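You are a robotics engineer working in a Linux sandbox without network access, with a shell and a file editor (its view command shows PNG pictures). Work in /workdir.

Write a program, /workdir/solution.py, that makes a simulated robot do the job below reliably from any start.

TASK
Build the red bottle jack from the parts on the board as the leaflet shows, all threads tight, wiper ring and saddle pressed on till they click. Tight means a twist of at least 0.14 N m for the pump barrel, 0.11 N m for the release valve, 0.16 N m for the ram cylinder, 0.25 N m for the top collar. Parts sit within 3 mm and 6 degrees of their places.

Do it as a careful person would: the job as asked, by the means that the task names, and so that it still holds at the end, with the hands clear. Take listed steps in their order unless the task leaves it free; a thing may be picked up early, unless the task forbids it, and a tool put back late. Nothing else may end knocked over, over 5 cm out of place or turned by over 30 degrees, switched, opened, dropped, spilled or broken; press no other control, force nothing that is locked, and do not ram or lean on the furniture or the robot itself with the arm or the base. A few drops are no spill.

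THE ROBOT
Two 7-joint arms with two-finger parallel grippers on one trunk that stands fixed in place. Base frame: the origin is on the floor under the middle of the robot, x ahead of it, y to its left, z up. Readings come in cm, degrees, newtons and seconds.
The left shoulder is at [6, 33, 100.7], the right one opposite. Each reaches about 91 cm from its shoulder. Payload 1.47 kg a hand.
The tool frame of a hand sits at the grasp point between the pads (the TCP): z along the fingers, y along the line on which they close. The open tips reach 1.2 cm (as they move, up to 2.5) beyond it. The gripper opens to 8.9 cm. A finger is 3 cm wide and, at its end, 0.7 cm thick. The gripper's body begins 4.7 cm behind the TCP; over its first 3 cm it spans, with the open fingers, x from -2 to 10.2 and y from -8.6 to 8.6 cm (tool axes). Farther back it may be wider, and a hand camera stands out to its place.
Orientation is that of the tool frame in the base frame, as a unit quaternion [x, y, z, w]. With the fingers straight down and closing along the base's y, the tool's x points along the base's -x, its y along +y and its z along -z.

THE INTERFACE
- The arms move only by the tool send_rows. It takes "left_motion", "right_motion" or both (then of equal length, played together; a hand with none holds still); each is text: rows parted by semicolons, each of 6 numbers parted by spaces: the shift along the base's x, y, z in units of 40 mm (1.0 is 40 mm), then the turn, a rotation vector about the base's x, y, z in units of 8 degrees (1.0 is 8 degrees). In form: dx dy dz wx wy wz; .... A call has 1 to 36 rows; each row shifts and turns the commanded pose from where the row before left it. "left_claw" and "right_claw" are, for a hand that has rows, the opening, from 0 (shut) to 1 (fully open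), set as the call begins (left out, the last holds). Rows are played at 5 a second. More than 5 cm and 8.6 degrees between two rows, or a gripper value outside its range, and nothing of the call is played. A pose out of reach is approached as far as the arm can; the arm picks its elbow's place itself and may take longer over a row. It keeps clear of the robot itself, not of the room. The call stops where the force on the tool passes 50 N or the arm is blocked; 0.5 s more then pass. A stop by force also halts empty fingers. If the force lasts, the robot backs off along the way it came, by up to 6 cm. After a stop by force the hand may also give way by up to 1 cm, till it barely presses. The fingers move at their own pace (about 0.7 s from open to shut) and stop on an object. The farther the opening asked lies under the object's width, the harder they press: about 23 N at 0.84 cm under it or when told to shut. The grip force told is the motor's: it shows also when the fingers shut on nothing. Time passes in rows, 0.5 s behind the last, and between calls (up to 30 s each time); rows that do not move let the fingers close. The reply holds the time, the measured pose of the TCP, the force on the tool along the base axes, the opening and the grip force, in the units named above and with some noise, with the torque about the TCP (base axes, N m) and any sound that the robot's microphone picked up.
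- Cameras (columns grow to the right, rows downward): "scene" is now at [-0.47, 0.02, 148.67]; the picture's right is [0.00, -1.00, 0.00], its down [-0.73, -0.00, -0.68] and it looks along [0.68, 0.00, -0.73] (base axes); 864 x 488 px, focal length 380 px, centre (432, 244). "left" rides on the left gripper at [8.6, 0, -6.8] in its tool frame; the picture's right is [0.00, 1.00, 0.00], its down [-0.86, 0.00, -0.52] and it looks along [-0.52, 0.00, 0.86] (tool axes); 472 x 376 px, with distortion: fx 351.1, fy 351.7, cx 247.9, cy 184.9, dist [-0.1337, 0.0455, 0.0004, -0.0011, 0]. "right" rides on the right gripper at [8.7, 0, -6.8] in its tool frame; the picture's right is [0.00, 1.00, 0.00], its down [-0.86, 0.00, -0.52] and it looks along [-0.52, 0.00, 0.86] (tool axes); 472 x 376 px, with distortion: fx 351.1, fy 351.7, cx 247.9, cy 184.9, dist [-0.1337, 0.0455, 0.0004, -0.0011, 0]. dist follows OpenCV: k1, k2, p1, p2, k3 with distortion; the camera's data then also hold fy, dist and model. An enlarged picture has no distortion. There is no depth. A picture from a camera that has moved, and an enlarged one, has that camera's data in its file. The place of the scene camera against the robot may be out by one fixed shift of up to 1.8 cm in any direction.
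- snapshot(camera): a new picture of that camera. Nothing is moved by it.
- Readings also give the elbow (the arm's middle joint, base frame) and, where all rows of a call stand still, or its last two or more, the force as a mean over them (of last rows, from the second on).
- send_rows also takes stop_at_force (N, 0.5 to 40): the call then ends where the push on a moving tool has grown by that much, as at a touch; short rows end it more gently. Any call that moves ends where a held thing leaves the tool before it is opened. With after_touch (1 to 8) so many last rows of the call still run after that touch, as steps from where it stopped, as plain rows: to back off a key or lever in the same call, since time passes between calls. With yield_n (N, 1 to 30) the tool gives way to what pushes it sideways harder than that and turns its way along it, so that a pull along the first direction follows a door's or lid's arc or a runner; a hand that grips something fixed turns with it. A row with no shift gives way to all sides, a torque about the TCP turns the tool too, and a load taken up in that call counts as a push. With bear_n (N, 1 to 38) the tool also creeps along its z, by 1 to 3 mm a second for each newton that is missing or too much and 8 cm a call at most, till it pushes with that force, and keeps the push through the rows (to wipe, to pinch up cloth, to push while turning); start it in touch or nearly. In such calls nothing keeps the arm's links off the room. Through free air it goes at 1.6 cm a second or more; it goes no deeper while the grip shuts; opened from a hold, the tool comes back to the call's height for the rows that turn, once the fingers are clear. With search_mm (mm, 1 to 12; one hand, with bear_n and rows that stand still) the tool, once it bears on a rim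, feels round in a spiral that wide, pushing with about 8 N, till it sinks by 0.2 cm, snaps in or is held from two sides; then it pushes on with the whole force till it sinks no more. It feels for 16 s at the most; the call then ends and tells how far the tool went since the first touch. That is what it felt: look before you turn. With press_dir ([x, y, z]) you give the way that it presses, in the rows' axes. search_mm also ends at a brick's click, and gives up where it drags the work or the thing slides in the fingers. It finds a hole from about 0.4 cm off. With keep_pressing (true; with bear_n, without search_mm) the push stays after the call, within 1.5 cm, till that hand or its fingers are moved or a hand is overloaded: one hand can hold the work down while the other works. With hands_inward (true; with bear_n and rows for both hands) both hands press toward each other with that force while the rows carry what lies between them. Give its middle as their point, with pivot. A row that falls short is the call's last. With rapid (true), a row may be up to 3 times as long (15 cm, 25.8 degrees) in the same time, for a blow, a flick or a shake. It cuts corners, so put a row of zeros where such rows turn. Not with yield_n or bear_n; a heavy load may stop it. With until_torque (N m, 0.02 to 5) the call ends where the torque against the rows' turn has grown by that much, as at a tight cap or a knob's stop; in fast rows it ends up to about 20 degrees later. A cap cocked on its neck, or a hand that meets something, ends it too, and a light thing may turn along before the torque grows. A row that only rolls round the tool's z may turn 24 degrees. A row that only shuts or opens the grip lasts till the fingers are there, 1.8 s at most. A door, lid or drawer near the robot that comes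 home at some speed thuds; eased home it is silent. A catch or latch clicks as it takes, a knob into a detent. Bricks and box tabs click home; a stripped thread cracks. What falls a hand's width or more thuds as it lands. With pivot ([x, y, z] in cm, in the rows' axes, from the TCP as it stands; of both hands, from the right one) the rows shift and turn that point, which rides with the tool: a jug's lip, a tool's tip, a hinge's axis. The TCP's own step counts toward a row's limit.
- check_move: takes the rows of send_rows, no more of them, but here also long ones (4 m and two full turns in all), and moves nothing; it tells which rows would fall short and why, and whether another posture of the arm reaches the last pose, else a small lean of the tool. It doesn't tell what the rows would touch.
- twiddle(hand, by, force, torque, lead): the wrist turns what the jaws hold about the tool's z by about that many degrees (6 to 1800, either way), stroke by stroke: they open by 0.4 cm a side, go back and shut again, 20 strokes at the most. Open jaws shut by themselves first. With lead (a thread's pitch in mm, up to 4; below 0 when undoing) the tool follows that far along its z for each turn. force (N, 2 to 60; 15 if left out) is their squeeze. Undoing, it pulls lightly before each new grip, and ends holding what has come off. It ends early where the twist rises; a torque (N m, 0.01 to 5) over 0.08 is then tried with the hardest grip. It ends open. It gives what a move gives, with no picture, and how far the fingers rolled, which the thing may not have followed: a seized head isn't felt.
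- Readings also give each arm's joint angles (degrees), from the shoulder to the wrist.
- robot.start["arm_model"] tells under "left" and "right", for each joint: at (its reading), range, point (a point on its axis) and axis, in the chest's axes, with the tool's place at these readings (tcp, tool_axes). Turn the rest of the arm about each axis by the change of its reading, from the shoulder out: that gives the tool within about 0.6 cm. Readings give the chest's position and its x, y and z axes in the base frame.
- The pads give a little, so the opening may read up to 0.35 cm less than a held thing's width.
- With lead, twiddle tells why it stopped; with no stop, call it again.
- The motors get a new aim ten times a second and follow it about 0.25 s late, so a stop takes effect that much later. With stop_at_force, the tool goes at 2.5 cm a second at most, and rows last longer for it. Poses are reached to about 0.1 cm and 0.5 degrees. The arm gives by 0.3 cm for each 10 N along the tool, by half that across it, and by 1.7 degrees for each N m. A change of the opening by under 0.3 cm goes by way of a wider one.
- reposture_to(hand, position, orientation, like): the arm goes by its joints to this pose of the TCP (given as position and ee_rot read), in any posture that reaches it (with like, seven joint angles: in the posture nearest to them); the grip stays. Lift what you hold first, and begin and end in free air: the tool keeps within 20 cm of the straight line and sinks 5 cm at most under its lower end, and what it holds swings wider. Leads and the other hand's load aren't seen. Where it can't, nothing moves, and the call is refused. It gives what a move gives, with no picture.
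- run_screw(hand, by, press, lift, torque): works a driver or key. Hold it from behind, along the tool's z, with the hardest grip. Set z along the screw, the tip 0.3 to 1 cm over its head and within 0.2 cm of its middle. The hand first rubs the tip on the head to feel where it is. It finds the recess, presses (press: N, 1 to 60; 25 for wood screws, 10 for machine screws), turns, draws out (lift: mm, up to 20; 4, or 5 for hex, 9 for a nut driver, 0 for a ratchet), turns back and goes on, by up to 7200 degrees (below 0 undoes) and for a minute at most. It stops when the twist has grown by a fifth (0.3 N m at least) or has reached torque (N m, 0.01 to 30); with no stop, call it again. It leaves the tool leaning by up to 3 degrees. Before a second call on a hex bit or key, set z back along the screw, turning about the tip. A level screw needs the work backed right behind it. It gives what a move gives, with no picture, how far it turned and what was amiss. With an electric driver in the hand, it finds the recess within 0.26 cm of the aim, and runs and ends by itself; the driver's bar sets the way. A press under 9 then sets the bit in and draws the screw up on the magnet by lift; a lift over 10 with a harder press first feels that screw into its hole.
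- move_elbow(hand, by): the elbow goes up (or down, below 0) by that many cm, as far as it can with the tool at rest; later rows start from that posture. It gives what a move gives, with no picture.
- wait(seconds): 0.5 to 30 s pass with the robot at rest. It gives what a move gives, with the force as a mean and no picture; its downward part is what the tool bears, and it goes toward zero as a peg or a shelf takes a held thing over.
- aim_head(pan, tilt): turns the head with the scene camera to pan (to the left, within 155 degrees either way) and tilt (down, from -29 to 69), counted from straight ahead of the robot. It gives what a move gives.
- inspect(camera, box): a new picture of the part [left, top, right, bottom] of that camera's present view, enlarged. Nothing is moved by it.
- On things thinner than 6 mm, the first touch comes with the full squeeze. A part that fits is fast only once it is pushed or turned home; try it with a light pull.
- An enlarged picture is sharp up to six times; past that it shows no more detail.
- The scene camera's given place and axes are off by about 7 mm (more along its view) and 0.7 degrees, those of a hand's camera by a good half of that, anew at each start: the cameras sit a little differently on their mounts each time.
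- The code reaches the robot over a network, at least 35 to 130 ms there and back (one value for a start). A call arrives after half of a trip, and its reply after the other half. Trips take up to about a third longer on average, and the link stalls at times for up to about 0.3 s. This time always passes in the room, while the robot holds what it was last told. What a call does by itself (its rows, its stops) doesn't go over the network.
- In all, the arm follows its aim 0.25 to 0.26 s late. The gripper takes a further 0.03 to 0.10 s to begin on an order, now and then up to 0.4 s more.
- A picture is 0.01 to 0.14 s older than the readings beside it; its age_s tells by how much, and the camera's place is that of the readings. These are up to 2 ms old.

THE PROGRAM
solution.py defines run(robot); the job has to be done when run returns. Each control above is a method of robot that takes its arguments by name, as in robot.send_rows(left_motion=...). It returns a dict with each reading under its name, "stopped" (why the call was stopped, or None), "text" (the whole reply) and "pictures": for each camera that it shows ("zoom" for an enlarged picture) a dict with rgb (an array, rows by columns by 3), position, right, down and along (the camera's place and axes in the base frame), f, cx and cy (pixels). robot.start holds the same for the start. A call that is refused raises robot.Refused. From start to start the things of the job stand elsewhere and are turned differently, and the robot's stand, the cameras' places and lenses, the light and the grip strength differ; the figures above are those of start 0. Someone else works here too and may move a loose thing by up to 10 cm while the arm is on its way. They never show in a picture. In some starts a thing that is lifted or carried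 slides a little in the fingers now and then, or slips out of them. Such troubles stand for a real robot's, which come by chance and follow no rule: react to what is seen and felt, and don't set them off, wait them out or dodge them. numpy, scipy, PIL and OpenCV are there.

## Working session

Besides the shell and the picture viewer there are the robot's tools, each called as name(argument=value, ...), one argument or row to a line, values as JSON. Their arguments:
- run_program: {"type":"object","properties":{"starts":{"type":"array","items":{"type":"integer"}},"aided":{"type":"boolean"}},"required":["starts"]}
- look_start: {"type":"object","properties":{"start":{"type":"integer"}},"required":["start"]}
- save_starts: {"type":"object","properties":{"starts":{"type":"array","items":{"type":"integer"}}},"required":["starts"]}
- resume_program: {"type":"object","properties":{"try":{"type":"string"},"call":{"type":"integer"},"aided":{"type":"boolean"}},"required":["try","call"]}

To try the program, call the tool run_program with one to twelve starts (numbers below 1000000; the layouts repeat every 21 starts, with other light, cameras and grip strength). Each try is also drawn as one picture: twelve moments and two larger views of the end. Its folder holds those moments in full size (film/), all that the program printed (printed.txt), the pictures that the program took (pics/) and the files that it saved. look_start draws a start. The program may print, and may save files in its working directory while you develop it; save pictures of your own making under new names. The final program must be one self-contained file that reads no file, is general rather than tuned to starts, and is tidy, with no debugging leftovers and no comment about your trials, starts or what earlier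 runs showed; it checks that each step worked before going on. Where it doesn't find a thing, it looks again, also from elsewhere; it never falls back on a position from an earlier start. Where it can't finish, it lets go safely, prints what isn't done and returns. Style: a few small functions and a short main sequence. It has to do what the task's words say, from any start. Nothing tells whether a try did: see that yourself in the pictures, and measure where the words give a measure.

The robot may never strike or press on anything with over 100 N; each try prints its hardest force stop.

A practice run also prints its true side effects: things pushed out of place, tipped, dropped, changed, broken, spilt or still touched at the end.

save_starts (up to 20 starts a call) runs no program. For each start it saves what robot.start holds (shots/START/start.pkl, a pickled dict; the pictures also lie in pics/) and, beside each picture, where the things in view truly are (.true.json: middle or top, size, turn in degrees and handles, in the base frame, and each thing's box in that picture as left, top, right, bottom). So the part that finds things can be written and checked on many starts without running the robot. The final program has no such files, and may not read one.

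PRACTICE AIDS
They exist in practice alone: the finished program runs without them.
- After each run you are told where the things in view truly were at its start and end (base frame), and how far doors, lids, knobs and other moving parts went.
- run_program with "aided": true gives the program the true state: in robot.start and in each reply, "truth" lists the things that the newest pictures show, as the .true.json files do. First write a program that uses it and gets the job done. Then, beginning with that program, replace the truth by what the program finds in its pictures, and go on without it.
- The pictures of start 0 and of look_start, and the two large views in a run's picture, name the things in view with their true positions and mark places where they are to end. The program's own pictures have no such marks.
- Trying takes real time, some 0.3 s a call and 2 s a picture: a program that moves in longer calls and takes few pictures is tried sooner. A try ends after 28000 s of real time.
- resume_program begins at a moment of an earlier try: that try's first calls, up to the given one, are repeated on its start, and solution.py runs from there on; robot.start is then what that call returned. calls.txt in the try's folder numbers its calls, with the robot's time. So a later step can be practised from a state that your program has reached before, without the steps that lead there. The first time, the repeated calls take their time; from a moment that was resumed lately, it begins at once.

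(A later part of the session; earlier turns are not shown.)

```bash
cd /workdir/dev; wc -l src/*.py; cat src/a_base.py src/b_parts.py src/c_arm.py
```

```text
  203 src/a_base.py
  104 src/b_parts.py
  227 src/c_arm.py
  148 src/d_view.py
   54 src/e_fit.py
  193 src/f_find.py
   75 src/g_site.py
  243 src/h_plan.py
  189 src/i_look.py
  322 src/j_work.py
    1 src/z_dev.py
 1759 total
"""Build the red bottle jack as its leaflet shows.

Lengths are in cm and angles in degrees. Poses are 4x4 matrices in the board frame: its origin is on
the board's top under the middle of the jack's base, x points to the back, y to the left and z up.
A part's own frame has its origin at its foot and z along its axis.
"""
import contextlib
import copy
import itertools
import re
from collections import namedtuple
from functools import cache, cached_property, partial

import cv2
import numpy as np
from scipy import ndimage, optimize
from scipy.spatial.transform import Rotation


class Trouble(Exception):
    """Something did not go as planned."""


# ---------------------------------------------------------------- geometry

UP = np.array([0.0, 0.0, 1.0])


def shift(x, y=0.0, z=0.0):
    xyz = np.stack(np.broadcast_arrays(x, y, z), -1)
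    pose = np.tile(np.eye(4), xyz.shape[:-1] + (1, 1))
    pose[..., :3, 3] = xyz
    return pose


def turn(x=0.0, y=0.0, z=0.0):
    vector = np.stack(np.broadcast_arrays(x, y, z), -1)
    pose = np.tile(np.eye(4), vector.shape[:-1] + (1, 1))
    matrix = Rotation.from_rotvec(vector.reshape(-1, 3), degrees=True).as_matrix()
    pose[..., :3, :3] = matrix.reshape(vector.shape + (3,))
    return pose


def inverse(pose):
    return np.linalg.inv(pose)


def carry(pose, points):
    """Points (n, 3) of a frame, as seen from outside; pose may be a stack of poses."""
    return np.asarray(points, float) @ np.swapaxes(pose[..., :3, :3], -1, -2) + pose[..., None, :3, 3]


def length(vectors):
    return np.sqrt(np.einsum('...i,...i', vectors, vectors))


def unit(vectors):
    return vectors / (length(vectors)[..., None] + 1e-9)


def wrap(angle):
    return (angle + 180) % 360 - 180


def heading(vector):
    return np.degrees(np.arctan2(vector[..., 1], vector[..., 0]))


def angle_between(a, b):
    return np.degrees(np.arccos(np.clip((unit(a) * unit(b)).sum(-1), -1, 1)))


def rotation_vector(pose):
    return Rotation.from_matrix(pose[..., :3, :3]).as_rotvec(degrees=True)


def lean_to(axis):
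    """The shortest rotation vector that takes the vertical to this axis."""
    return unit(np.cross(UP, axis) + [1e-6, 0, 0]) * angle_between(UP, axis)[..., None]


def raised(pose, height):
    return shift(0, 0, height) @ pose


def swung(pose, centre, angle):
    """The pose turned about the vertical through a point."""
    return shift(*centre) @ turn(z=angle) @ shift(*-centre) @ pose


def best(matches):
    """Of (score, thing) pairs, the one with the highest score."""
    return max(matches, key=lambda match: match[0])


def grid(*values):
    return [a.ravel() for a in np.meshgrid(*values, indexing='ij')]


@cache
def rounded_rectangle(x, y, radius, spacing):
    """Evenly spaced points round a widened rectangle, and the way outward at each."""
    angle = np.radians(np.r_[0:361:5] + 2.5)
    outward = np.c_[np.cos(angle), np.sin(angle), 0 * angle]
    corners = np.sign(outward) * [x, y, 0] + radius * outward
    run = np.r_[0, length(np.diff(corners, axis=0)).cumsum()]
    stops = np.linspace(0, run[-1], max(12, int(run[-1] / spacing)), endpoint=False)
    points = np.transpose([np.interp(stops, run, values) for values in corners.T])
    return points, unit(np.cross(np.roll(points, -1, 0) - np.roll(points, 1, 0), UP))


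class Solid:
    """A box over the ranges x, y, z, widened sideways by a radius (so also a cylinder), with a bore along z."""

    def __init__(self, x, y, z, radius=0.0, bore=0.0, colour=None, bevel=0.1):
        low, high = np.array([np.broadcast_to(span, 2) for span in (x, y, z)], float).T
        self.pose, self.half = shift(*(low + high) / 2), (high - low) / 2
        self.radius, self.bore, self.colour, self.bevel = radius, bore, colour, bevel
        self.size = self.half + [radius, radius, 0]

    def at(self, pose):
        moved = copy.copy(self)
        moved.pose = pose @ self.pose
        return moved

    def grown(self, margin):
        return Solid(*np.outer(self.half + margin * UP, (-1, 1)), self.radius + margin).at(self.pose)

    def local(self, points):
        return (points - self.pose[:3, 3]) @ self.pose[:3, :3]

    def distance(self, points, hollow=True):
        local = self.local(points)
        x, y, z = (np.abs(local) - self.half).T
        side = np.sqrt(x.clip(0) ** 2 + y.clip(0) ** 2) + np.maximum(x, y).clip(max=0) - self.radius
        if self.bore and hollow:
            side = np.maximum(side, self.bore - length(local[..., :2]))
        return np.sqrt(side.clip(0) ** 2 + z.clip(0) ** 2) + np.maximum(side, z).clip(max=0)

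    def hides(self, points, eye, margin):
        start = self.local(points)
        ray, size = self.local(eye) - start + 1e-9, self.size + margin - 0.3 * self.bevel
        one, two = (-size - start) / ray, (size - start) / ray
        enter, leave = np.minimum(one, two).max(1).clip(0), np.maximum(one, two).min(1).clip(max=1)
        if not self.half[:2].any():
            speed = length(ray[:, :2])
            nearest = -(start * ray)[:, :2].sum(1) / speed ** 2
            miss = length((start + nearest[:, None] * ray)[:, :2])
            chord = np.sqrt((size[0] ** 2 - miss ** 2).clip(0)) / speed
            enter, leave = np.maximum(enter, nearest - chord), np.minimum(leave, nearest + chord)
        widest = np.maximum(*[length((start + t[:, None] * ray)[:, :2]) for t in (enter, leave)])
        return (enter < leave) & ((widest > self.bore - margin) | (self.bore == 0))

    def rim(self, spacing):
        return rounded_rectangle(*self.half[:2], self.radius, spacing)

    def balls(self):
        """Rows (x, y, z, radius) of spheres that fill the solid."""
        radius = self.size.min()
        steps = [np.linspace(-room, room, 1 + int(np.ceil(1.6 * room / max(radius, 0.55) - 0.01))) for room in self.size - radius]
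        centres = carry(self.pose, np.transpose(grid(*steps)))
        return np.c_[centres, np.full(len(centres), radius)]

    def outline(self, eye, spacing):
        """Points on the edges that are seen from the eye, and the way outward at each."""
        eye, points, outward = self.local(eye), [], []
        walls = [(1, *self.rim(spacing))] + [(-1, *rounded_rectangle(0, 0, self.bore, spacing))] * (self.bore > 0)
        for (facing, rim, side), end in itertools.product(walls, (-UP, UP)):
            side, edge = facing * side, rim + end * self.half
            on_side, on_end = ((eye - edge) * side).sum(1), (eye - edge) @ end
            normal = unit(on_end[:, None] * side - on_side[:, None] * end) * np.sign(on_end)[:, None]
            rounding = np.where((on_side * on_end < 0)[:, None], normal - side - end, -0.8 * side)
            shown = (on_side > 0) | (on_end > 0)
            points.append((edge + self.bevel * (facing > 0) * rounding)[shown])
            outward.append(normal[shown])
        rim, _ = self.rim(self.size[0] / 15)
        bearing = np.angle(1 - (rim[:, 0] + 1j * rim[:, 1]) / (eye[0] + 1j * eye[1] + 1e-9))
        heights = np.arange(spacing / 2 - self.half[2], self.half[2] - spacing / 4, spacing)[:, None] * UP
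        for sign in (-1, 1) * bool(np.ptp(bearing) < 2.5):
            foot = rim[np.argmax(sign * bearing)]
            points.append(foot + heights)
            outward.append(0 * heights + sign * unit(np.cross(UP, foot - eye)))
        return carry(self.pose, np.vstack(points)), np.vstack(outward) @ self.pose[:3, :3].T


def distance(solids, points, far=3.0):
    """The signed distance from each point to the nearest solid, as far as it is under `far`."""
    flat = points.reshape(-1, 3)
    nearest, (x, y, z) = np.full(len(flat), far), flat.T.copy()
    low, high = flat.min(0, initial=np.inf), flat.max(0, initial=-np.inf)
    for solid in solids:
        extent = np.abs(solid.pose[:3, :3]) @ solid.size + far
        start, end = solid.pose[:3, 3] - extent, solid.pose[:3, 3] + extent
        if np.all(end > low) and np.all(start < high):
            near = np.flatnonzero((x > start[0]) & (x < end[0]) & (y > start[1]) & (y < end[1]) & (z < end[2]))
            nearest[near] = np.minimum(nearest[near], solid.distance(flat[near]))
    return nearest.reshape(points.shape[:-1])


def hidden(solids, points, eye, margin=-0.02):
    return np.any([solid.hides(points, eye, margin) for solid in solids] + [np.zeros(len(points), bool)], axis=0)


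# ---------------------------------------------------------------- the parts and the board

BENCH, BENCH_EDGE = -1.4, -18.0


Heights = namedtuple('Heights', 'clear entry free seated')


class Part:
    """A part's shape, and how it is fitted.

    It is held by the piece numbered `hold` and goes on the base at `y`. On the way down its foot passes these
    heights: clear of all below, at the entry of its seat, far enough in to be let go or screwed, and seated.
    Where the hand has too little room, it may be let go higher by one of the `drops`.
    A reversible part looks the same from both ends."""

    def __init__(self, name, pieces, heights, y=0.0, hold=-1, twist=0.0, clicks=False, drops=(0,), reversible=False, holder=None):
        self.name, self.pieces, self.heights, self.y = name, pieces, Heights(*heights), y
        self.twist, self.clicks, self.drops, self.reversible, self.holder = twist, clicks, drops, reversible, holder
        self.handle = pieces[hold]
        self.width, self.round = 2 * self.handle.size[1], self.handle.radius > 0
        self.height = max(piece.pose[2, 3] + piece.half[2] for piece in pieces)
        self.ends = np.outer((0, self.height), UP)
        self.spacing = np.clip(self.height / 12, 0.25, 0.5)
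        self.skin = np.vstack([carry(piece.pose, piece.rim(0.9)[0] + z * UP) for piece in pieces
                               for z in np.linspace(-1, 1, 3 + int(2 * piece.half[2])) * piece.half[2]])

    def seat(self, height, spin=86):
        """The part's pose over its seat. A wing that is put in with this spin ends up along the base."""
        return shift(0, self.y, height) @ turn(z=spin)

    def is_over_seat(self, pose):
        return length(pose[:2, 3] - (0, self.y)) < 0.35 and angle_between(pose[:3, 2], UP) < 6

    def is_engaged(self, pose):
        """Whether a threaded part is so far in that it only needs turning."""
        return bool(self.twist) and self.is_over_seat(pose) and pose[2, 3] < self.heights.free + 0.35

    def middle(self, pose):
        return pose[..., :3, 3] + pose[..., :3, 2] * self.height / 2

    def reversed(self, pose):
        return pose @ shift(0, 0, self.height) @ turn(x=180)

    def look_alikes(self, pose):
        """The pose, and others that are easily mistaken for it: end for end, or with the wing turned."""
        mirrored = shift(0, 0, np.linspace(self.height, 2 * self.handle.pose[2, 3], 0 if self.reversible else 4))
        return [*pose @ turn(z=np.arange(0, 1 if self.round else 180, 30)), *pose @ mirrored @ turn(x=180)]

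    def solids(self, pose):
        return [piece.at(pose) for piece in self.pieces]


def tube(low, high, radius, bore, colour, bevel=0.12):
    return Solid(0, 0, (low, high), radius, bore, colour, bevel)


def post(x, y, long, wide, high, bore=0.0):
    return Solid((x - long / 2, x + long / 2), (y - wide / 2, y + wide / 2), (0, high), bore=bore)


PARTS = [
    Part('check valve', [tube(0.26, 0.38, 0.75, 0, 'yellow', 0), tube(1.42, 1.54, 0.75, 0, 'yellow', 0),
                         tube(0, 1.8, 0.74, 0, 'yellow', 0.2)],
         (3.4, 3.4, 2.9, 0.8), y=-5.2, drops=(0, 0.35, 0.6, 0.9), reversible=True),
    Part('pump barrel', [tube(0, 0.6, 0.78, 0.55, 'steel'), tube(0.6, 2.2, 1.2, 0.55, 'steel'), tube(2.2, 4.6, 1.03, 0.58, 'steel')],
         (3.4, 3.4, 3.24, 2.78), y=-5.2, twist=0.14),
    Part('pump plunger', [tube(0, 3.5, 0.52, 0, 'steel'), tube(3.5, 5.4, 0.83, 0, 'black', 0.25)],
         (7.4, 7.4, 5.5, 3.8), y=-5.2),
    Part('release valve', [tube(0, 2.5, 0.45, 0, 'steel'), Solid((-1.5, 1.5), (-0.3, 0.3), (2.5, 4.1), colour='yellow')],
         (2.0, 2.0, 1.28, 0.83), y=5.2, twist=0.11, holder=shift(-8.5, 12.2) @ turn(z=90)),
    Part('ram cylinder', [tube(0, 11.2, 1.5, 1.15, 'steel')],
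         (3.3, 3.3, 2.46, 2.0), twist=0.16, reversible=True),
    Part('tank seal', [tube(0, 0.6, 2.8, 2.42, 'black')],
         (13.2, 3.3, 2.6, 2.0), reversible=True, holder=shift(-8, 20.5, 1.2)),
    Part('oil tank', [tube(0, 9.6, 2.7, 2.43, 'red')],
         (13.2, 3.3, 2.6, 2.6), reversible=True),
    Part('ram', [tube(0, 14.2, 1.1, 0, 'steel'), tube(12.9, 14.2, 1.1, 0.58, 'steel'), tube(0.25, 0.85, 1.11, 0, 'blue', 0)],
         (13.2, 13.2, 3.0, 2.0), hold=0, holder=shift(1, -12.8)),
    Part('top collar', [tube(0, 1.2, 2.8, 1.5, 'red'), tube(1.2, 2.5, 2.15, 1.15, 'red')],
         (16.25, 15.2, 12.7, 12.18), hold=0, twist=0.25),
    Part('wiper ring', [tube(0, 0.9, 1.6, 1.15, 'blue', 0.2)],
         (16.25, 16.25, 14.68, 14.68), clicks=True, reversible=True, holder=shift(-9.3, 4.5, 1.2)),
    Part('saddle', [tube(0, 1.3, 0.55, 0, 'steel'), tube(1.3, 2.3, 1.5, 0, 'black', 0.22), tube(2.29, 2.3, 1.08, 0.88, 'black', 0)],
         (16.25, 16.25, 15.0, 15.0), hold=1, clicks=True),
]
BASE = [Solid((-2.7, 2.7), (-5.8, 5.8), (0, 0.7), 1.2), Solid((-2.1, 2.1), (-5.45, 5.45), (0.7, 2), 1.2),
        Solid(0, 0, (2, 3.3), 2.35, 1.55), Solid(0, -5.2, (2, 3.4), 1.3, 0.83), Solid(0, 5.2, (1.99, 2), 0.55, bevel=0)]
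HOLDERS = [post(-9.3, -4, 2.3, 2.3, 1, 0.65), post(-8.5, -17.5, 3, 3, 0.4, 0.85), post(-8.5, -23.2, 2.5, 2.5, 1.8, 0.62),
           post(1, -12.8, 3.7, 3.7, 2, 1.2), post(1, 13, 4.5, 4.5, 1.2, 1.6), post(-8.5, 12.2, 2.5, 2.5, 1.4, 0.6),
           *[post(-9.3, 4.5 + y, 3.8, 0.8, 1.2) for y in (-1.1, 1.1)],
           *[post(-8, 20.5 + y, 6.2, 0.8, 1.2) for y in (-1.8, 1.8)],
           *[post(x, 0, 1, 10.4, 0.6) for x in (-4.5, 4.5)], *[post(0, y, 5, 1, 0.6) for y in (-7.6, 7.6)]]
BENCH_TOP = Solid((BENCH_EDGE, 80), (-150, 150), (BENCH - 5, BENCH))
BACK_OF_BENCH = Solid((27, 80), (-150, 150), (BENCH, 10))
BOARD = Solid((-13.5, 6.5), (-28, 28), (BENCH + 0.2, 0))
VICE = [Solid((-15.3, -6), (-49.5, -35.5), (BENCH, 0), 1.5), Solid((-15, -4.3), (-47.2, -37.8), (0, 5.6)),
        Solid((-18, -10.5), (-48.6, -36.4), (7, 11.3)), Solid((-23, -14), (-46, -39), (0, 9)),
        Solid((-24.3, -23.1), (-51, -34), (2.6, 3.8))]
ROOM_FOR_LEAFLET = Solid((-12, 8), (30, 85), (BENCH, 24))
LEAFLET = [Solid((-9.6, 9.6), (-21, 21), (BENCH, BENCH + 0.3)),
           Solid((0, 0.4), (-21, 21), (0, 30)).at(shift(-9.6, 0, BENCH) @ turn(y=28))]


# ---------------------------------------------------------------- the arms

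FINGERS_DOWN = turn(x=180)
OPEN = 8.9
LENS, LENS_AXIS = np.array([8.66, 0, -6.8]), np.array([-0.5168, 0, 0.8561])
UPPER_ARM, FOREARM, WRIST_OFFSET, HAND_LENGTH = 29.8, 35.1, 7.6, 24.7
FULL_STRETCH = 63.7


def tip_reach(opening):
    """How far the finger tips lie beyond the TCP: their linkage swings them forward as they close."""
    return np.sqrt(5.5 ** 2 - (opening / 2 - 0.9) ** 2) - 3.0


def hand_solids(opening, play=0.0):
    """The fingers with room to open by `play`, their linkage, the body, the camera and the wrist, in the tool frame."""
    tip, inner, outer = tip_reach(opening), opening / 2, (opening + play) / 2
    finger = [Solid((-1.5, 1.5), (inner, outer + 0.68), (tip - 4.1, tip)),
              Solid((-1.0, 1.0), (inner, outer + 1.4), (tip - 4.5, tip - 0.9)),
              Solid((-1.0, 1.0), (inner, outer + 2.3), (tip - 6, tip - 3.3)),
              Solid((-1.6, 1.6), (inner + 0.5, 5.8 + 0.72 * outer), (-9, tip - 4.8)),
              Solid((1.0, 2.7), (-4.2, 4.2), (-6.3, -4.6))]
    body = [Solid((-2.4, 2.4), (-5.2, 5.2), (-9.8, -5)), Solid((-3.8, 3.8), (-4.8, 4.8), (-15.5, -7.9)),
            Solid((7.2, 11.4), (-2.1, 2.1), (-10.2, -6)), Solid((4, 8), (-1.5, 1.5), (-12.5, -9.5)),
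            Solid((-5.7, -2.5), (-1.9, 1.9), (-12.4, -8.1)), Solid(0, 0, (-30, -13), 4.4)]
    return finger + [solid.at(turn(z=180)) for solid in finger] + body


@cache
def hand_balls(opening, play=0.0):
    """Rows (x, y, z, radius) of spheres that cover the hand, with the corners of its pads."""
    outer = (opening + play) / 2 + 0.6
    corners = grid((-1.42, 1.42), (-outer, -opening / 2, opening / 2, outer), tip_reach(opening), 0)
    return np.vstack([np.transpose(corners)] + [solid.balls() for solid in hand_solids(opening, play)])


def tool_pose(point, lean, roll):
    """The tool at a point, leaning by a level rotation vector, with its camera toward the heading `roll`."""
    return shift(*np.moveaxis(point, -1, 0)) @ turn(*np.moveaxis(lean, -1, 0)) @ turn(z=roll) @ FINGERS_DOWN


def viewing_pose(target, lean, roll, reach):
    """A tool pose whose camera looks at the target from so far away."""
    return tool_pose(target, lean, roll) @ shift(*-(LENS + np.multiply.outer(reach, LENS_AXIS)).T)


class Arm:
    """One arm: its last readings in the board frame, a model of its reach, and checked moves."""

    def __init__(self, robot, name):
        self.robot, self.name = robot, name
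        self.side = 1 if name == 'left' else -1
        self.from_robot = np.eye(4)
        self.mount = np.add(robot.start['chest position'], robot.start['arm_model'][name]['point'][0])
        self.reply = robot.start
        self.part = self.held = self.width = self.parked_joints = None
        self.sounds = []

    def reading(self, what):
        return np.array(self.reply[f'{self.name}_{what}'], float)

    @property
    def pose(self):
        pose = shift(*self.reading('position'))
        pose[:3, :3] = Rotation.from_quat(self.reading('ee_rot')).as_matrix()
        return self.from_robot @ pose

    @property
    def shoulder(self):
        return carry(self.from_robot, [self.mount])[0]

    @property
    def elbow(self):
        return carry(self.from_robot, [self.reading('elbow')])[0]

    @property
    def opening(self):
        return float(self.reading('gripper_width'))

    @property
    def force(self):
        return self.from_robot[:3, :3] @ self.reading('wrist_force')

    @property
    def foot(self):
        """Where the foot of the held part is."""
        return (self.pose @ self.held)[:3, 3]

    def posture(self, poses):
        """Wrist, elbow, stretch, and the last two joints' angles that the arm roughly takes at tool poses."""
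        axis = poses[..., :3, 2]
        back = poses[..., :3, 3] - HAND_LENGTH * axis
        elbow = self.shoulder
        for _ in range(2):
            inward = unit(np.cross(axis, np.cross(elbow - back, axis)))
            wrist = back + WRIST_OFFSET * inward
            stretch, line = length(wrist - self.shoulder), unit(wrist - self.shoulder)
            along = np.clip((UPPER_ARM ** 2 - FOREARM ** 2 + stretch ** 2) / (2 * stretch), -UPPER_ARM, UPPER_ARM)
            across = unit(np.cross(UP, line))
            out = np.cross(line, across)
            elbow = self.shoulder + along[..., None] * line + (np.sqrt(UPPER_ARM ** 2 - along ** 2) - 7)[..., None] * out
        roll = np.degrees(np.arctan2(-(inward * poses[..., :3, 1]).sum(-1), -(inward * poses[..., :3, 0]).sum(-1)))
        return wrist, elbow, stretch, angle_between(wrist - elbow, axis), roll

    def strain(self, poses):
        """Zero for easy poses, rising toward the arm's limits, and infinite beyond them."""
        _, _, stretch, bend, roll = self.posture(poses)
        excess = np.stack([(stretch - 61) / (FULL_STRETCH - 61), (28 - stretch) / 8, (np.abs(roll) - 135) / 28,
                           (55 - bend) / 25, (bend - 135) / 20]).clip(0)
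        return np.where(excess.max(0) > 1, np.inf, (excess ** 2).sum(0))

    def coordinates(self, pose):
        """Position, lean and roll of a pose; the roll is counted the way the last joint can turn."""
        lean = lean_to(-pose[:3, 2])
        roll = heading((turn(*-lean) @ pose)[:3, 0])
        middle = heading(pose[:3, 3] - self.shoulder) + self.posture(pose)[4]
        return np.r_[pose[:3, 3], lean, middle + wrap(roll - middle)]

    def path(self, stops, step=3.0, swing=7.5):
        """Closely spaced poses through the stops."""
        poses = [stops[0][None]]
        for a, b in itertools.pairwise(map(self.coordinates, stops)):
            d = b - a
            count = int(max(length(d[:3]) / step, 1.05 * np.hypot(length(d[3:6]), d[6]) / swing)) + 1
            while True:
                c = np.linspace(a, b, count + 1)
                leg = tool_pose(c[:, :3], c[:, 3:6], c[:, 6])
                if length(rotation_vector(leg[1:] @ inverse(leg[:-1]))).max() <= swing:
                    break
                count += 1
            poses.append(leg[1:])
        return np.concatenate(poses)

    def rows(self, poses):
        """The steps between poses, in the robot's axes and the rows' units."""
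        if self.posture(poses[1:])[2].max() > FULL_STRETCH + 0.6:
            raise Trouble(f'the {self.name} arm would have to stretch too far')
        poses = inverse(self.from_robot) @ poses
        return np.c_[np.diff(poses[:, :3, 3], axis=0) / 4, rotation_vector(poses[1:] @ inverse(poses[:-1])) / 8]

    def motion(self, rows):
        return {f'{self.name}_motion': ';'.join(' '.join(f'{v:.4f}' for v in row) for row in rows)}

    def send(self, rows, opening=None, **options):
        if opening is not None:
            options[f'{self.name}_claw'] = float(np.clip(opening / OPEN, 0, 1))
        self.listen(self.robot.send_rows(**self.motion(rows), **options))
        return self.reply['stopped']

    def listen(self, reply):
        self.reply = reply
        self.sounds += re.findall(r'\w+', ' '.join(re.findall(r'heard:(.*)', reply['text'])))

    def rest(self, rows=1, opening=None, **options):
        return self.send(np.zeros((rows, 6)), opening, **options)

    def within_reach(self, poses):
        """The poses, drawn toward the shoulder where they would stretch the arm too far."""
        for _ in range(3):
            excess = (self.posture(poses)[2] - FULL_STRETCH + 0.1).clip(0)
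            poses = shift(*(unit(self.shoulder - poses[..., :3, 3]).T * 1.1 * excess)[:2]) @ poses
        return poses

    def can_follow(self, poses):
        try:
            rows = self.rows(poses[np.linspace(0, len(poses) - 1, min(len(poses), 37)).round().astype(int)])
            return 'every row is in reach' in self.robot.check_move(**self.motion(rows))['text']
        except (Trouble, self.robot.Refused):
            return False

    def raise_elbow(self):
        """The elbow drifts sideways as the arm moves; keep it on top, clear of the bench."""
        across = unit(np.cross(UP, self.posture(self.pose)[0] - self.shoulder))
        if abs((self.elbow - self.shoulder) @ across) > 8:
            with contextlib.suppress(self.robot.Refused):
                self.listen(self.robot.move_elbow(hand=self.name, by=25))

    def reposture(self, pose):
        pose = inverse(self.from_robot) @ pose
        joints = self.reading('joint angles') if self.parked_joints is None else self.parked_joints
        trace('REPOSTURE', self.reading('joint angles'), joints)  # DEV
        self.listen(self.robot.reposture_to(hand=self.name, position=pose[:3, 3].tolist(), like=joints.tolist(),
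                                            orientation=Rotation.from_matrix(pose[:3, :3]).as_quat().tolist()))

    def follow(self, poses, wary=False):
        """Go through the poses; the wary steps are slow, and end at a touch."""
        rows = self.rows(poses)
        for slow, steps in itertools.groupby(zip(np.broadcast_to(wary, len(rows)), rows), key=lambda step: step[0]):
            stretch = [piece for _, row in steps for piece in ([row] if length(row[:3]) < 1.2 else [row / 2] * 2)]
            for some in np.array_split(stretch, 1 + len(stretch) // 15):
                self.raise_elbow()
                stopped = self.send(some, **{'stop_at_force': 7} if slow else {})
                if stopped or 'out of reach' in self.reply['text']:
                    raise Trouble(f'the {self.name} arm did not get there ({stopped or "out of reach"})')

    def go(self, *stops, step=3.0):
        poses = self.within_reach(self.path([self.pose, *stops], step))
        self.follow(np.vstack([[self.pose], poses[1:]]))
        if length((poses[-1] - self.pose)[:3, 3]) > 0.4:
            self.follow(self.path([self.pose, poses[-1]]))

    def feel(self, goal, force, step=0.4):
        """Go toward a pose, and tell whether something was touched on the way."""
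        rows = self.rows(self.path([self.pose, goal], step))
        return any(self.send(rows[first:first + 36], stop_at_force=force) for first in range(0, len(rows), 36))

    def solids(self):
        links = [Solid(0, 0, (-5, length(end - self.elbow) + 5), 5.5).at(shift(*self.elbow) @ turn(*lean_to(end - self.elbow)))
                 for end in (self.shoulder, self.posture(self.pose)[0])]
        return links + [solid.at(self.pose) for solid in hand_solids(self.opening)]

    def settle(self, goal, point=(0, 0, 2.5), within=0.06):
        """Correct what the joints' friction leaves over at a point of the tool; tell whether something was touched."""
        for gain in (1, 0.8, 0.6, 0.6, 0.6, 0.6):
            if length(carry(goal, [point]) - carry(self.pose, [point]))[0] < within:
                break
            if self.send(gain * self.rows(self.path([self.pose, goal], 0.3)), stop_at_force=6):
                return True
        return False

    def parking_pose(self, work):
        """Beside the robot and out of the other arm's way, with the hand's camera on the work."""
        bearing = heading(self.shoulder - work) - 25 * self.side
        lean = carry(turn(z=bearing), [[0, 30, 0]])[0]
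        return self.within_reach(viewing_pose(work + 4 * UP, lean, bearing, max(60, length(self.shoulder - work) - 19)))
```

```bash
cd /workdir/dev; cat src/j_work.py src/z_dev.py
```

```text
# ---------------------------------------------------------------- handling the parts

DOWNWARD = [0, 0, -1]
SHORTEST_THREAD = 900
HOVER, EMPTY = 2.2, 0.25


def clear_of(part, pose, tool, width):
    """The tool pose, drawn up between its own pads till they are above the part."""
    away = unit(UP - tool[2, 1] * tool[:3, 1])
    depth = (carry(pose, part.skin) @ away).max() - (carry(tool, hand_balls(width)[:8, :3]) @ away).min()
    return shift(*away * (depth + 1.2)) @ tool


def take(site, move):
    """Grip a part, after a last look at it from just above."""
    part, arm, pose, tip = move.part, move.arm, move.start, (0, 0, tip_reach(move.width))
    arm.width = move.width
    arm.rest(opening=arm.width + PLAY)
    travel(site, arm, clear_of(part, pose, pose @ move.grip, arm.width))
    arm.rest()
    if not part.is_engaged(pose):
        views = site.close_ups(carry(pose, part.skin))
        score, pose = match(part, pose, views, site.solids(part), (0.3, 0.2, 0.15, 0.1, 0.1), LEVEL)
        note('take', part, pose, views, score, (pose - move.start)[:3, 3])  # DEV
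        if score < 0.55 or length(part.middle(pose) - part.middle(move.start)) > 0.4:
            raise Trouble(f'the {part.name} is no longer where it was')
    pose = shift(*part.middle(pose) - part.middle(move.start)) @ move.start
    goal = pose @ move.grip
    if arm.settle(clear_of(part, pose, goal, arm.width), tip, 0.1) or arm.feel(goal, 5, 0.3) or arm.settle(goal, tip):
        trace('  touched', (arm.pose - goal)[:3, 3], arm.force)  # DEV
        if length((arm.pose - goal)[:3, 3]) > 0.2:
            site.clutter = ndimage.minimum_filter(site.clutter, (3, 3, 1)) - 0.1
            raise Trouble(f'the fingers met something beside the {part.name}')
    arm.held, arm.sounds = inverse(move.grip), []
    close_fingers(site, arm, part)
    trace('  shut', arm.opening, arm.force, arm.reading('finger_force'))  # DEV


def holds(arm):
    return abs(arm.opening - arm.width + 0.1) < 0.35


def check_grip(arm):
    if not holds(arm):
        raise Trouble(f'the {arm.part.name} is not in the fingers as it should be')


def close_fingers(site, arm, part):
    arm.rest(opening=0)
    if not holds(arm):
        arm.rest(2, opening=max(arm.width, arm.opening) + PLAY)
        raise Trouble(f'the fingers did not close on the {part.name}')
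    arm.part = part
    del site.poses[part]


def open_fingers(site, arm):
    site.poses[arm.part], arm.part = arm.pose @ arm.held, None
    arm.rest(opening=max(arm.width, arm.opening) + PLAY)


def let_go(site, arm):
    clear = clear_of(arm.part, arm.pose @ arm.held, arm.pose, arm.width)
    open_fingers(site, arm)
    arm.go(clear, step=1.5)


def measure_grip(site, arm):
    """See how the part sits between the pads: it may have slid or swung."""
    arm.rest()
    part, tool, before, others = arm.part, arm.pose, arm.pose @ arm.held, site.solids()
    freedom = np.array([np.r_[tool[:3, 0], 0, 0, 0], np.r_[tool[:3, 2], 0, 0, 0], np.r_[0, 0, 0, tool[:3, 1]]])
    views = site.close_ups(carry(raised(before, -0.7), part.skin), margin=2)
    options = [(0.28, before)]
    for aside, down, count in itertools.product((-0.7, 0, 0.7), np.arange(-0.8, 2.5, 0.4), (2, 3)):
        guess = shift(*aside * unit(np.cross(UP, tool[:3, 1])) - down * UP) @ before
        share, pose = fit(part.pieces, guess, views, others, (0.4, 0.3, 0.2, 0.1, 0.1), part.spacing, freedom[:count])
        has_moved = length(carry(pose - before, part.skin)).max() > 0.2
        options.append((share - 0.02 * has_moved - 0.06 * (count - 2), pose if has_moved else before))
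    share, pose = best(options)  # DEV
    note('held', part, pose, views, share, (pose - before)[:3, 3], rotation_vector(inverse(tool) @ pose @ inverse(arm.held))[1])  # DEV
    arm.held = inverse(tool) @ best(options)[1]


def bring(site, arm, pose):
    """Carry the held part to a pose in free air, and measure the grip there."""
    travel(site, arm, pose @ inverse(arm.held))
    measure_grip(site, arm)


def put_down(site, arm, pose):
    bring(site, arm, raised(pose, HOVER))
    if not arm.feel(raised(pose @ inverse(arm.held), 0.5), 4, 0.3):
        arm.feel(raised(pose @ inverse(arm.held), -0.3), 2.5, 0.08)
    trace('  put', (arm.pose @ arm.held - pose)[:3, 3], arm.force, true(site, arm.part))  # DEV


def insert(site, arm, goal):
    """Bring the held part over its seat and lower it in, feeling its way past each rim."""
    part, heights, bottom = arm.part, arm.part.heights, max(goal[2, 3], arm.part.heights.free)

    def tool_at(height):
        return raised(goal, max(height, bottom) - goal[2, 3]) @ inverse(arm.held)

    bring(site, arm, raised(goal, heights.clear + HOVER - goal[2, 3]))
    check_grip(arm)
    if awkwardness(site, arm, part, arm.width, tool_at(bottom + 0.15)[None], 0)[0] == np.inf:
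        raise Trouble(f'the {part.name} has slid too far in the fingers')
    for rim in sorted({heights.clear, heights.entry}, reverse=True):
        touched = (arm.feel(tool_at(rim + 0.3), 4, 0.3) or arm.settle(tool_at(rim + 0.3), arm.held[:3, 3], 0.05)
                   or arm.feel(tool_at(rim - 0.5), 3, 0.1))
        trace('  entered', touched, arm.foot, arm.force)  # DEV
        if (touched or part.twist) and arm.foot[2] > rim - 0.2:
            arm.rest(10, bear_n=6, press_dir=DOWNWARD, search_mm=3)
            trace('  searched', arm.foot, arm.force, extra(arm.reply))  # DEV
        check_grip(arm)
        if arm.foot[2] > max(rim - 0.1, bottom + 0.3):
            raise Trouble(f'the {part.name} does not go in')
    if arm.foot[2] > bottom + 0.15 and arm.feel(tool_at(bottom), 6, 0.25) and arm.foot[2] > bottom + 0.3 and not part.clicks:
        arm.rest(10, bear_n=8, press_dir=DOWNWARD, search_mm=2)
        trace('  pushed', arm.foot, arm.force, extra(arm.reply))  # DEV
    trace('  lowered', arm.foot, arm.force, true(site, part))  # DEV


def arc(pose, centre, angle, step=8):
    return swung(pose, centre, np.linspace(0, angle, 2 + int(abs(angle) / step)))


def turned_since(start, pose):
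    """How far a pose is turned clockwise from the start of a stroke."""
    return wrap(heading((start @ inverse(pose))[:3, 0]) - 110) + 110


def twist(arm, centre):
    """The torque with which the work resists a clockwise turn about an upright axis, as a mean of some readings."""
    readings = []
    for _ in range(5):
        arm.rest(2)
        readings.append(arm.reading('torque')[2] + np.cross(arm.pose[:3, 3] - centre, arm.force)[2] / 100)
    return np.mean(readings)


def tighten(arm, centre):
    """Turn on in small steps, and tell whether the twist rises well past what is asked."""
    twists = []
    while len(twists) < 8 and max(twists, default=0) < arm.part.twist + 0.07:
        arm.send(arm.rows(arc(arm.pose, centre, -3 if arm.part.round else -1.5, 2)))
        twists.append(twist(arm, centre))
    trace('   tighten', np.array(twists), arm.force)  # DEV
    return max(twists) > arm.part.twist + 0.07 or np.mean(sorted(twists)[-3:]) > arm.part.twist + 0.025


def turn_back(site, arm, centre, start):
    """Open the fingers, swing back to the start of a stroke, over the top of a wing, and grip again."""
    part, start = arm.part, raised(start, arm.pose[2, 3] - start[2, 3])
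    (open_fingers if part.round else let_go)(site, arm)
    way = arc(raised(arm.pose, 0.3), centre, turned_since(start, arm.pose))
    above = raised(start, way[0, 2, 3] - start[2, 3])
    if arm.send(arm.rows(np.vstack([[arm.pose], way]))) or arm.settle(above, within=0.1) or arm.settle(start):
        raise Trouble(f'the hand met something beside the {part.name}')
    close_fingers(site, arm, part)


def is_caught(arm):
    """Whether the held part resists a light pull."""
    before = arm.pose
    caught = arm.feel(raised(before, 0.7), 4, 0.1)
    trace('  pull', caught, (arm.pose - before)[2, 3])  # DEV
    arm.feel(before, 3, 0.1)
    return caught


def screw(site, arm):
    """Turn the held part down its thread, stroke by stroke; tell whether it got tight."""
    part, centre = arm.part, arm.part.seat(0)[:3, 3]
    centred = shift(*(centre - arm.foot)[:2]) @ arm.pose
    lowest = raised(swung(centred, centre, np.arange(0, 360, SPIN)), part.heights.seated - arm.foot[2])
    on, back = best_strokes(part, awkwardness(site, arm, part, arm.width, lowest, 0.5).clip(max=20))[1][0]
    is_caught(arm)  # DEV
    for count, stroke in enumerate([on] + [on + back] * (2000 // (on + back))):
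        before = arm.pose
        stopped = arm.send(arm.rows(arc(before, centre, -stroke)), bear_n=6, press_dir=DOWNWARD, until_torque=part.twist)
        site.turned[part] += turned_since(before, arm.pose)
        trace('  stroke', stroke, site.turned[part], bool(stopped), arm.foot, arm.opening, arm.force, true(site, part) if stopped or stroke == on else '')  # DEV
        if stopped and tighten(arm, centre):
            if site.turned[part] > SHORTEST_THREAD:
                return True
            site.shunned.append(arm.pose)
            raise Trouble(f'the {part.name} binds before the end of its thread')
        if count == 0 and not is_caught(arm):
            break
        turn_back(site, arm, centre, swung(centred, centre, back))
    return False


def has_clicked(arm):
    """Whether a catch was heard to take, and not to spring open again."""
    return [sound for sound in ['pop', *arm.sounds] if sound in ('snap', 'click', 'pop')][-1] != 'pop'


def press(arm):
    """Press the held part on, harder and harder; tell whether it clicked."""
    for force in (8, 12, 16, 20):
        if not has_clicked(arm):
            arm.rest(8, bear_n=force, press_dir=DOWNWARD)
            trace('  press', force, arm.foot, arm.force, extra(arm.reply))  # DEV
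    return has_clicked(arm)


def rise(site, arm):
    """Raise the held part out of its holder or its seat."""
    deep = arm.part.is_over_seat(arm.pose @ arm.held) * (arm.part.heights.clear - arm.foot[2])
    if arm.feel(raised(arm.pose, max(2.6, deep + 0.6)), 10, 0.5):
        raise Trouble(f'the {arm.part.name} does not come up')


def carry_out(site, move):
    """Take a part, and fit it or put it down as planned; tell whether any thread or catch that it has took hold."""
    part, arm = move.part, move.arm
    trace(part.name, arm.name, 'pitch', np.degrees(np.arctan2(-move.grip[0, 2], -move.grip[2, 2])), 'w', move.width, move.cost, move.final, 't', DEV['t'], 'call', DEV['calls'])  # DEV
    take(site, move)
    if not (part.is_engaged(move.start) and is_caught(arm)):
        site.turned[part] = 0
        rise(site, arm)
        check_grip(arm)
        (insert if move.final else put_down)(site, arm, move.goal)
    fast = move.final and (screw(site, arm) if part.twist else press(arm) if part.clicks else True)
    let_go(site, arm)
    park(site, arm)
    return fast and (has_clicked(arm) or not part.clicks)


def lower_and_let_go(site, arm):
    """Set the held part down on whatever is under it."""
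    arm.feel(arm.within_reach(raised(arm.pose, BENCH - arm.pose[2, 3])), 3)
    let_go(site, arm)


def set_aside(site, arm):
    """Put the held part down on a free spot, unless its thread has caught it."""
    measure_grip(site, arm)
    if not arm.part.is_engaged(arm.pose @ arm.held):
        rise(site, arm)
        put_down(site, arm, easiest_rest(site, arm))
    let_go(site, arm)


def withdraw(site, move):
    """After a mishap, put down what is still held and take the hand away."""
    part, arm = move.part, move.arm
    arm.rest(2)
    if arm.part and arm.opening > EMPTY:
        with contextlib.suppress(Trouble, site.robot.Refused):
            set_aside(site, arm)
        arm.rest(2)
    if arm.part and arm.opening > EMPTY:
        lower_and_let_go(site, arm)
    elif arm.part:
        print(f'The {part.name} slipped out of the fingers.')
        arm.part, pose = None, arm.pose @ arm.held
        site.poses[part] = part.seat(part.heights.entry) if part.is_over_seat(pose) else move.start
    arm.feel(arm.within_reach(raised(arm.pose, 4)), 7, 0.5)
    park(site, arm)


def install(site, part):
    """Fit one part, and go on trying till it is seen to be home. One that does not take hold may be upside down."""
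    misses = 0
    for _ in range(16):
        locate(site, part)
        move = plan(site, part)
        try:
            fast = carry_out(site, move)
            misses += move.final and not fast
        except (Trouble, site.robot.Refused) as trouble:
            print(f'Trying again, as {trouble}.')
            trace('TROUBLE', trouble, 'call', DEV['calls'])  # DEV
            site.shunned.append((move.goal if move.arm.part else move.start) @ move.grip)
            withdraw(site, move)
            fast = move.final and not (part.twist or part.clicks) and part.is_over_seat(site.poses[part])
        if fast and is_seated(site, part):
            return
        if move.part is not part:
            locate(site, move.part)
        if part.reversible and misses > part.clicks:
            site.poses[part], misses = part.reversed(part.seat(part.heights.seated)), 0
    raise Trouble(f'the {part.name} could not be fitted')


def give_up(site):
    """Lower whatever is still held till it touches, let it go, and take the hands away."""
    for arm in site.arms:
        with contextlib.suppress(Trouble, site.robot.Refused):
            if arm.part:
                lower_and_let_go(site, arm)
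            if arm.parked_joints is not None:
                park(site, arm)


def run(robot):
    robot = Spy(robot)  # DEV
    site = Site(robot)
    DEV['site'] = site  # DEV
    try:
        face_board(site)
        views = tour(site)
        take_bearings(site, views)
        find_parts(site, views)
        del views
        for part in PARTS:
            save_state(site, PARTS.index(part))  # DEV
            install(site, part)
            site.fitted.append(part)
            site.shunned.clear()
            print(f'The {part.name} is fitted.')
    except (Trouble, robot.Refused) as trouble:
        print(f'Stopped, as {trouble}. Not fitted:', ', '.join(part.name for part in PARTS if part not in site.fitted))
        give_up(site)
    trace('END', DEV['t'], len(site.fitted), usage())  # DEV


exec(open('/workdir/dev/devtools.py').read())  # DEV
```

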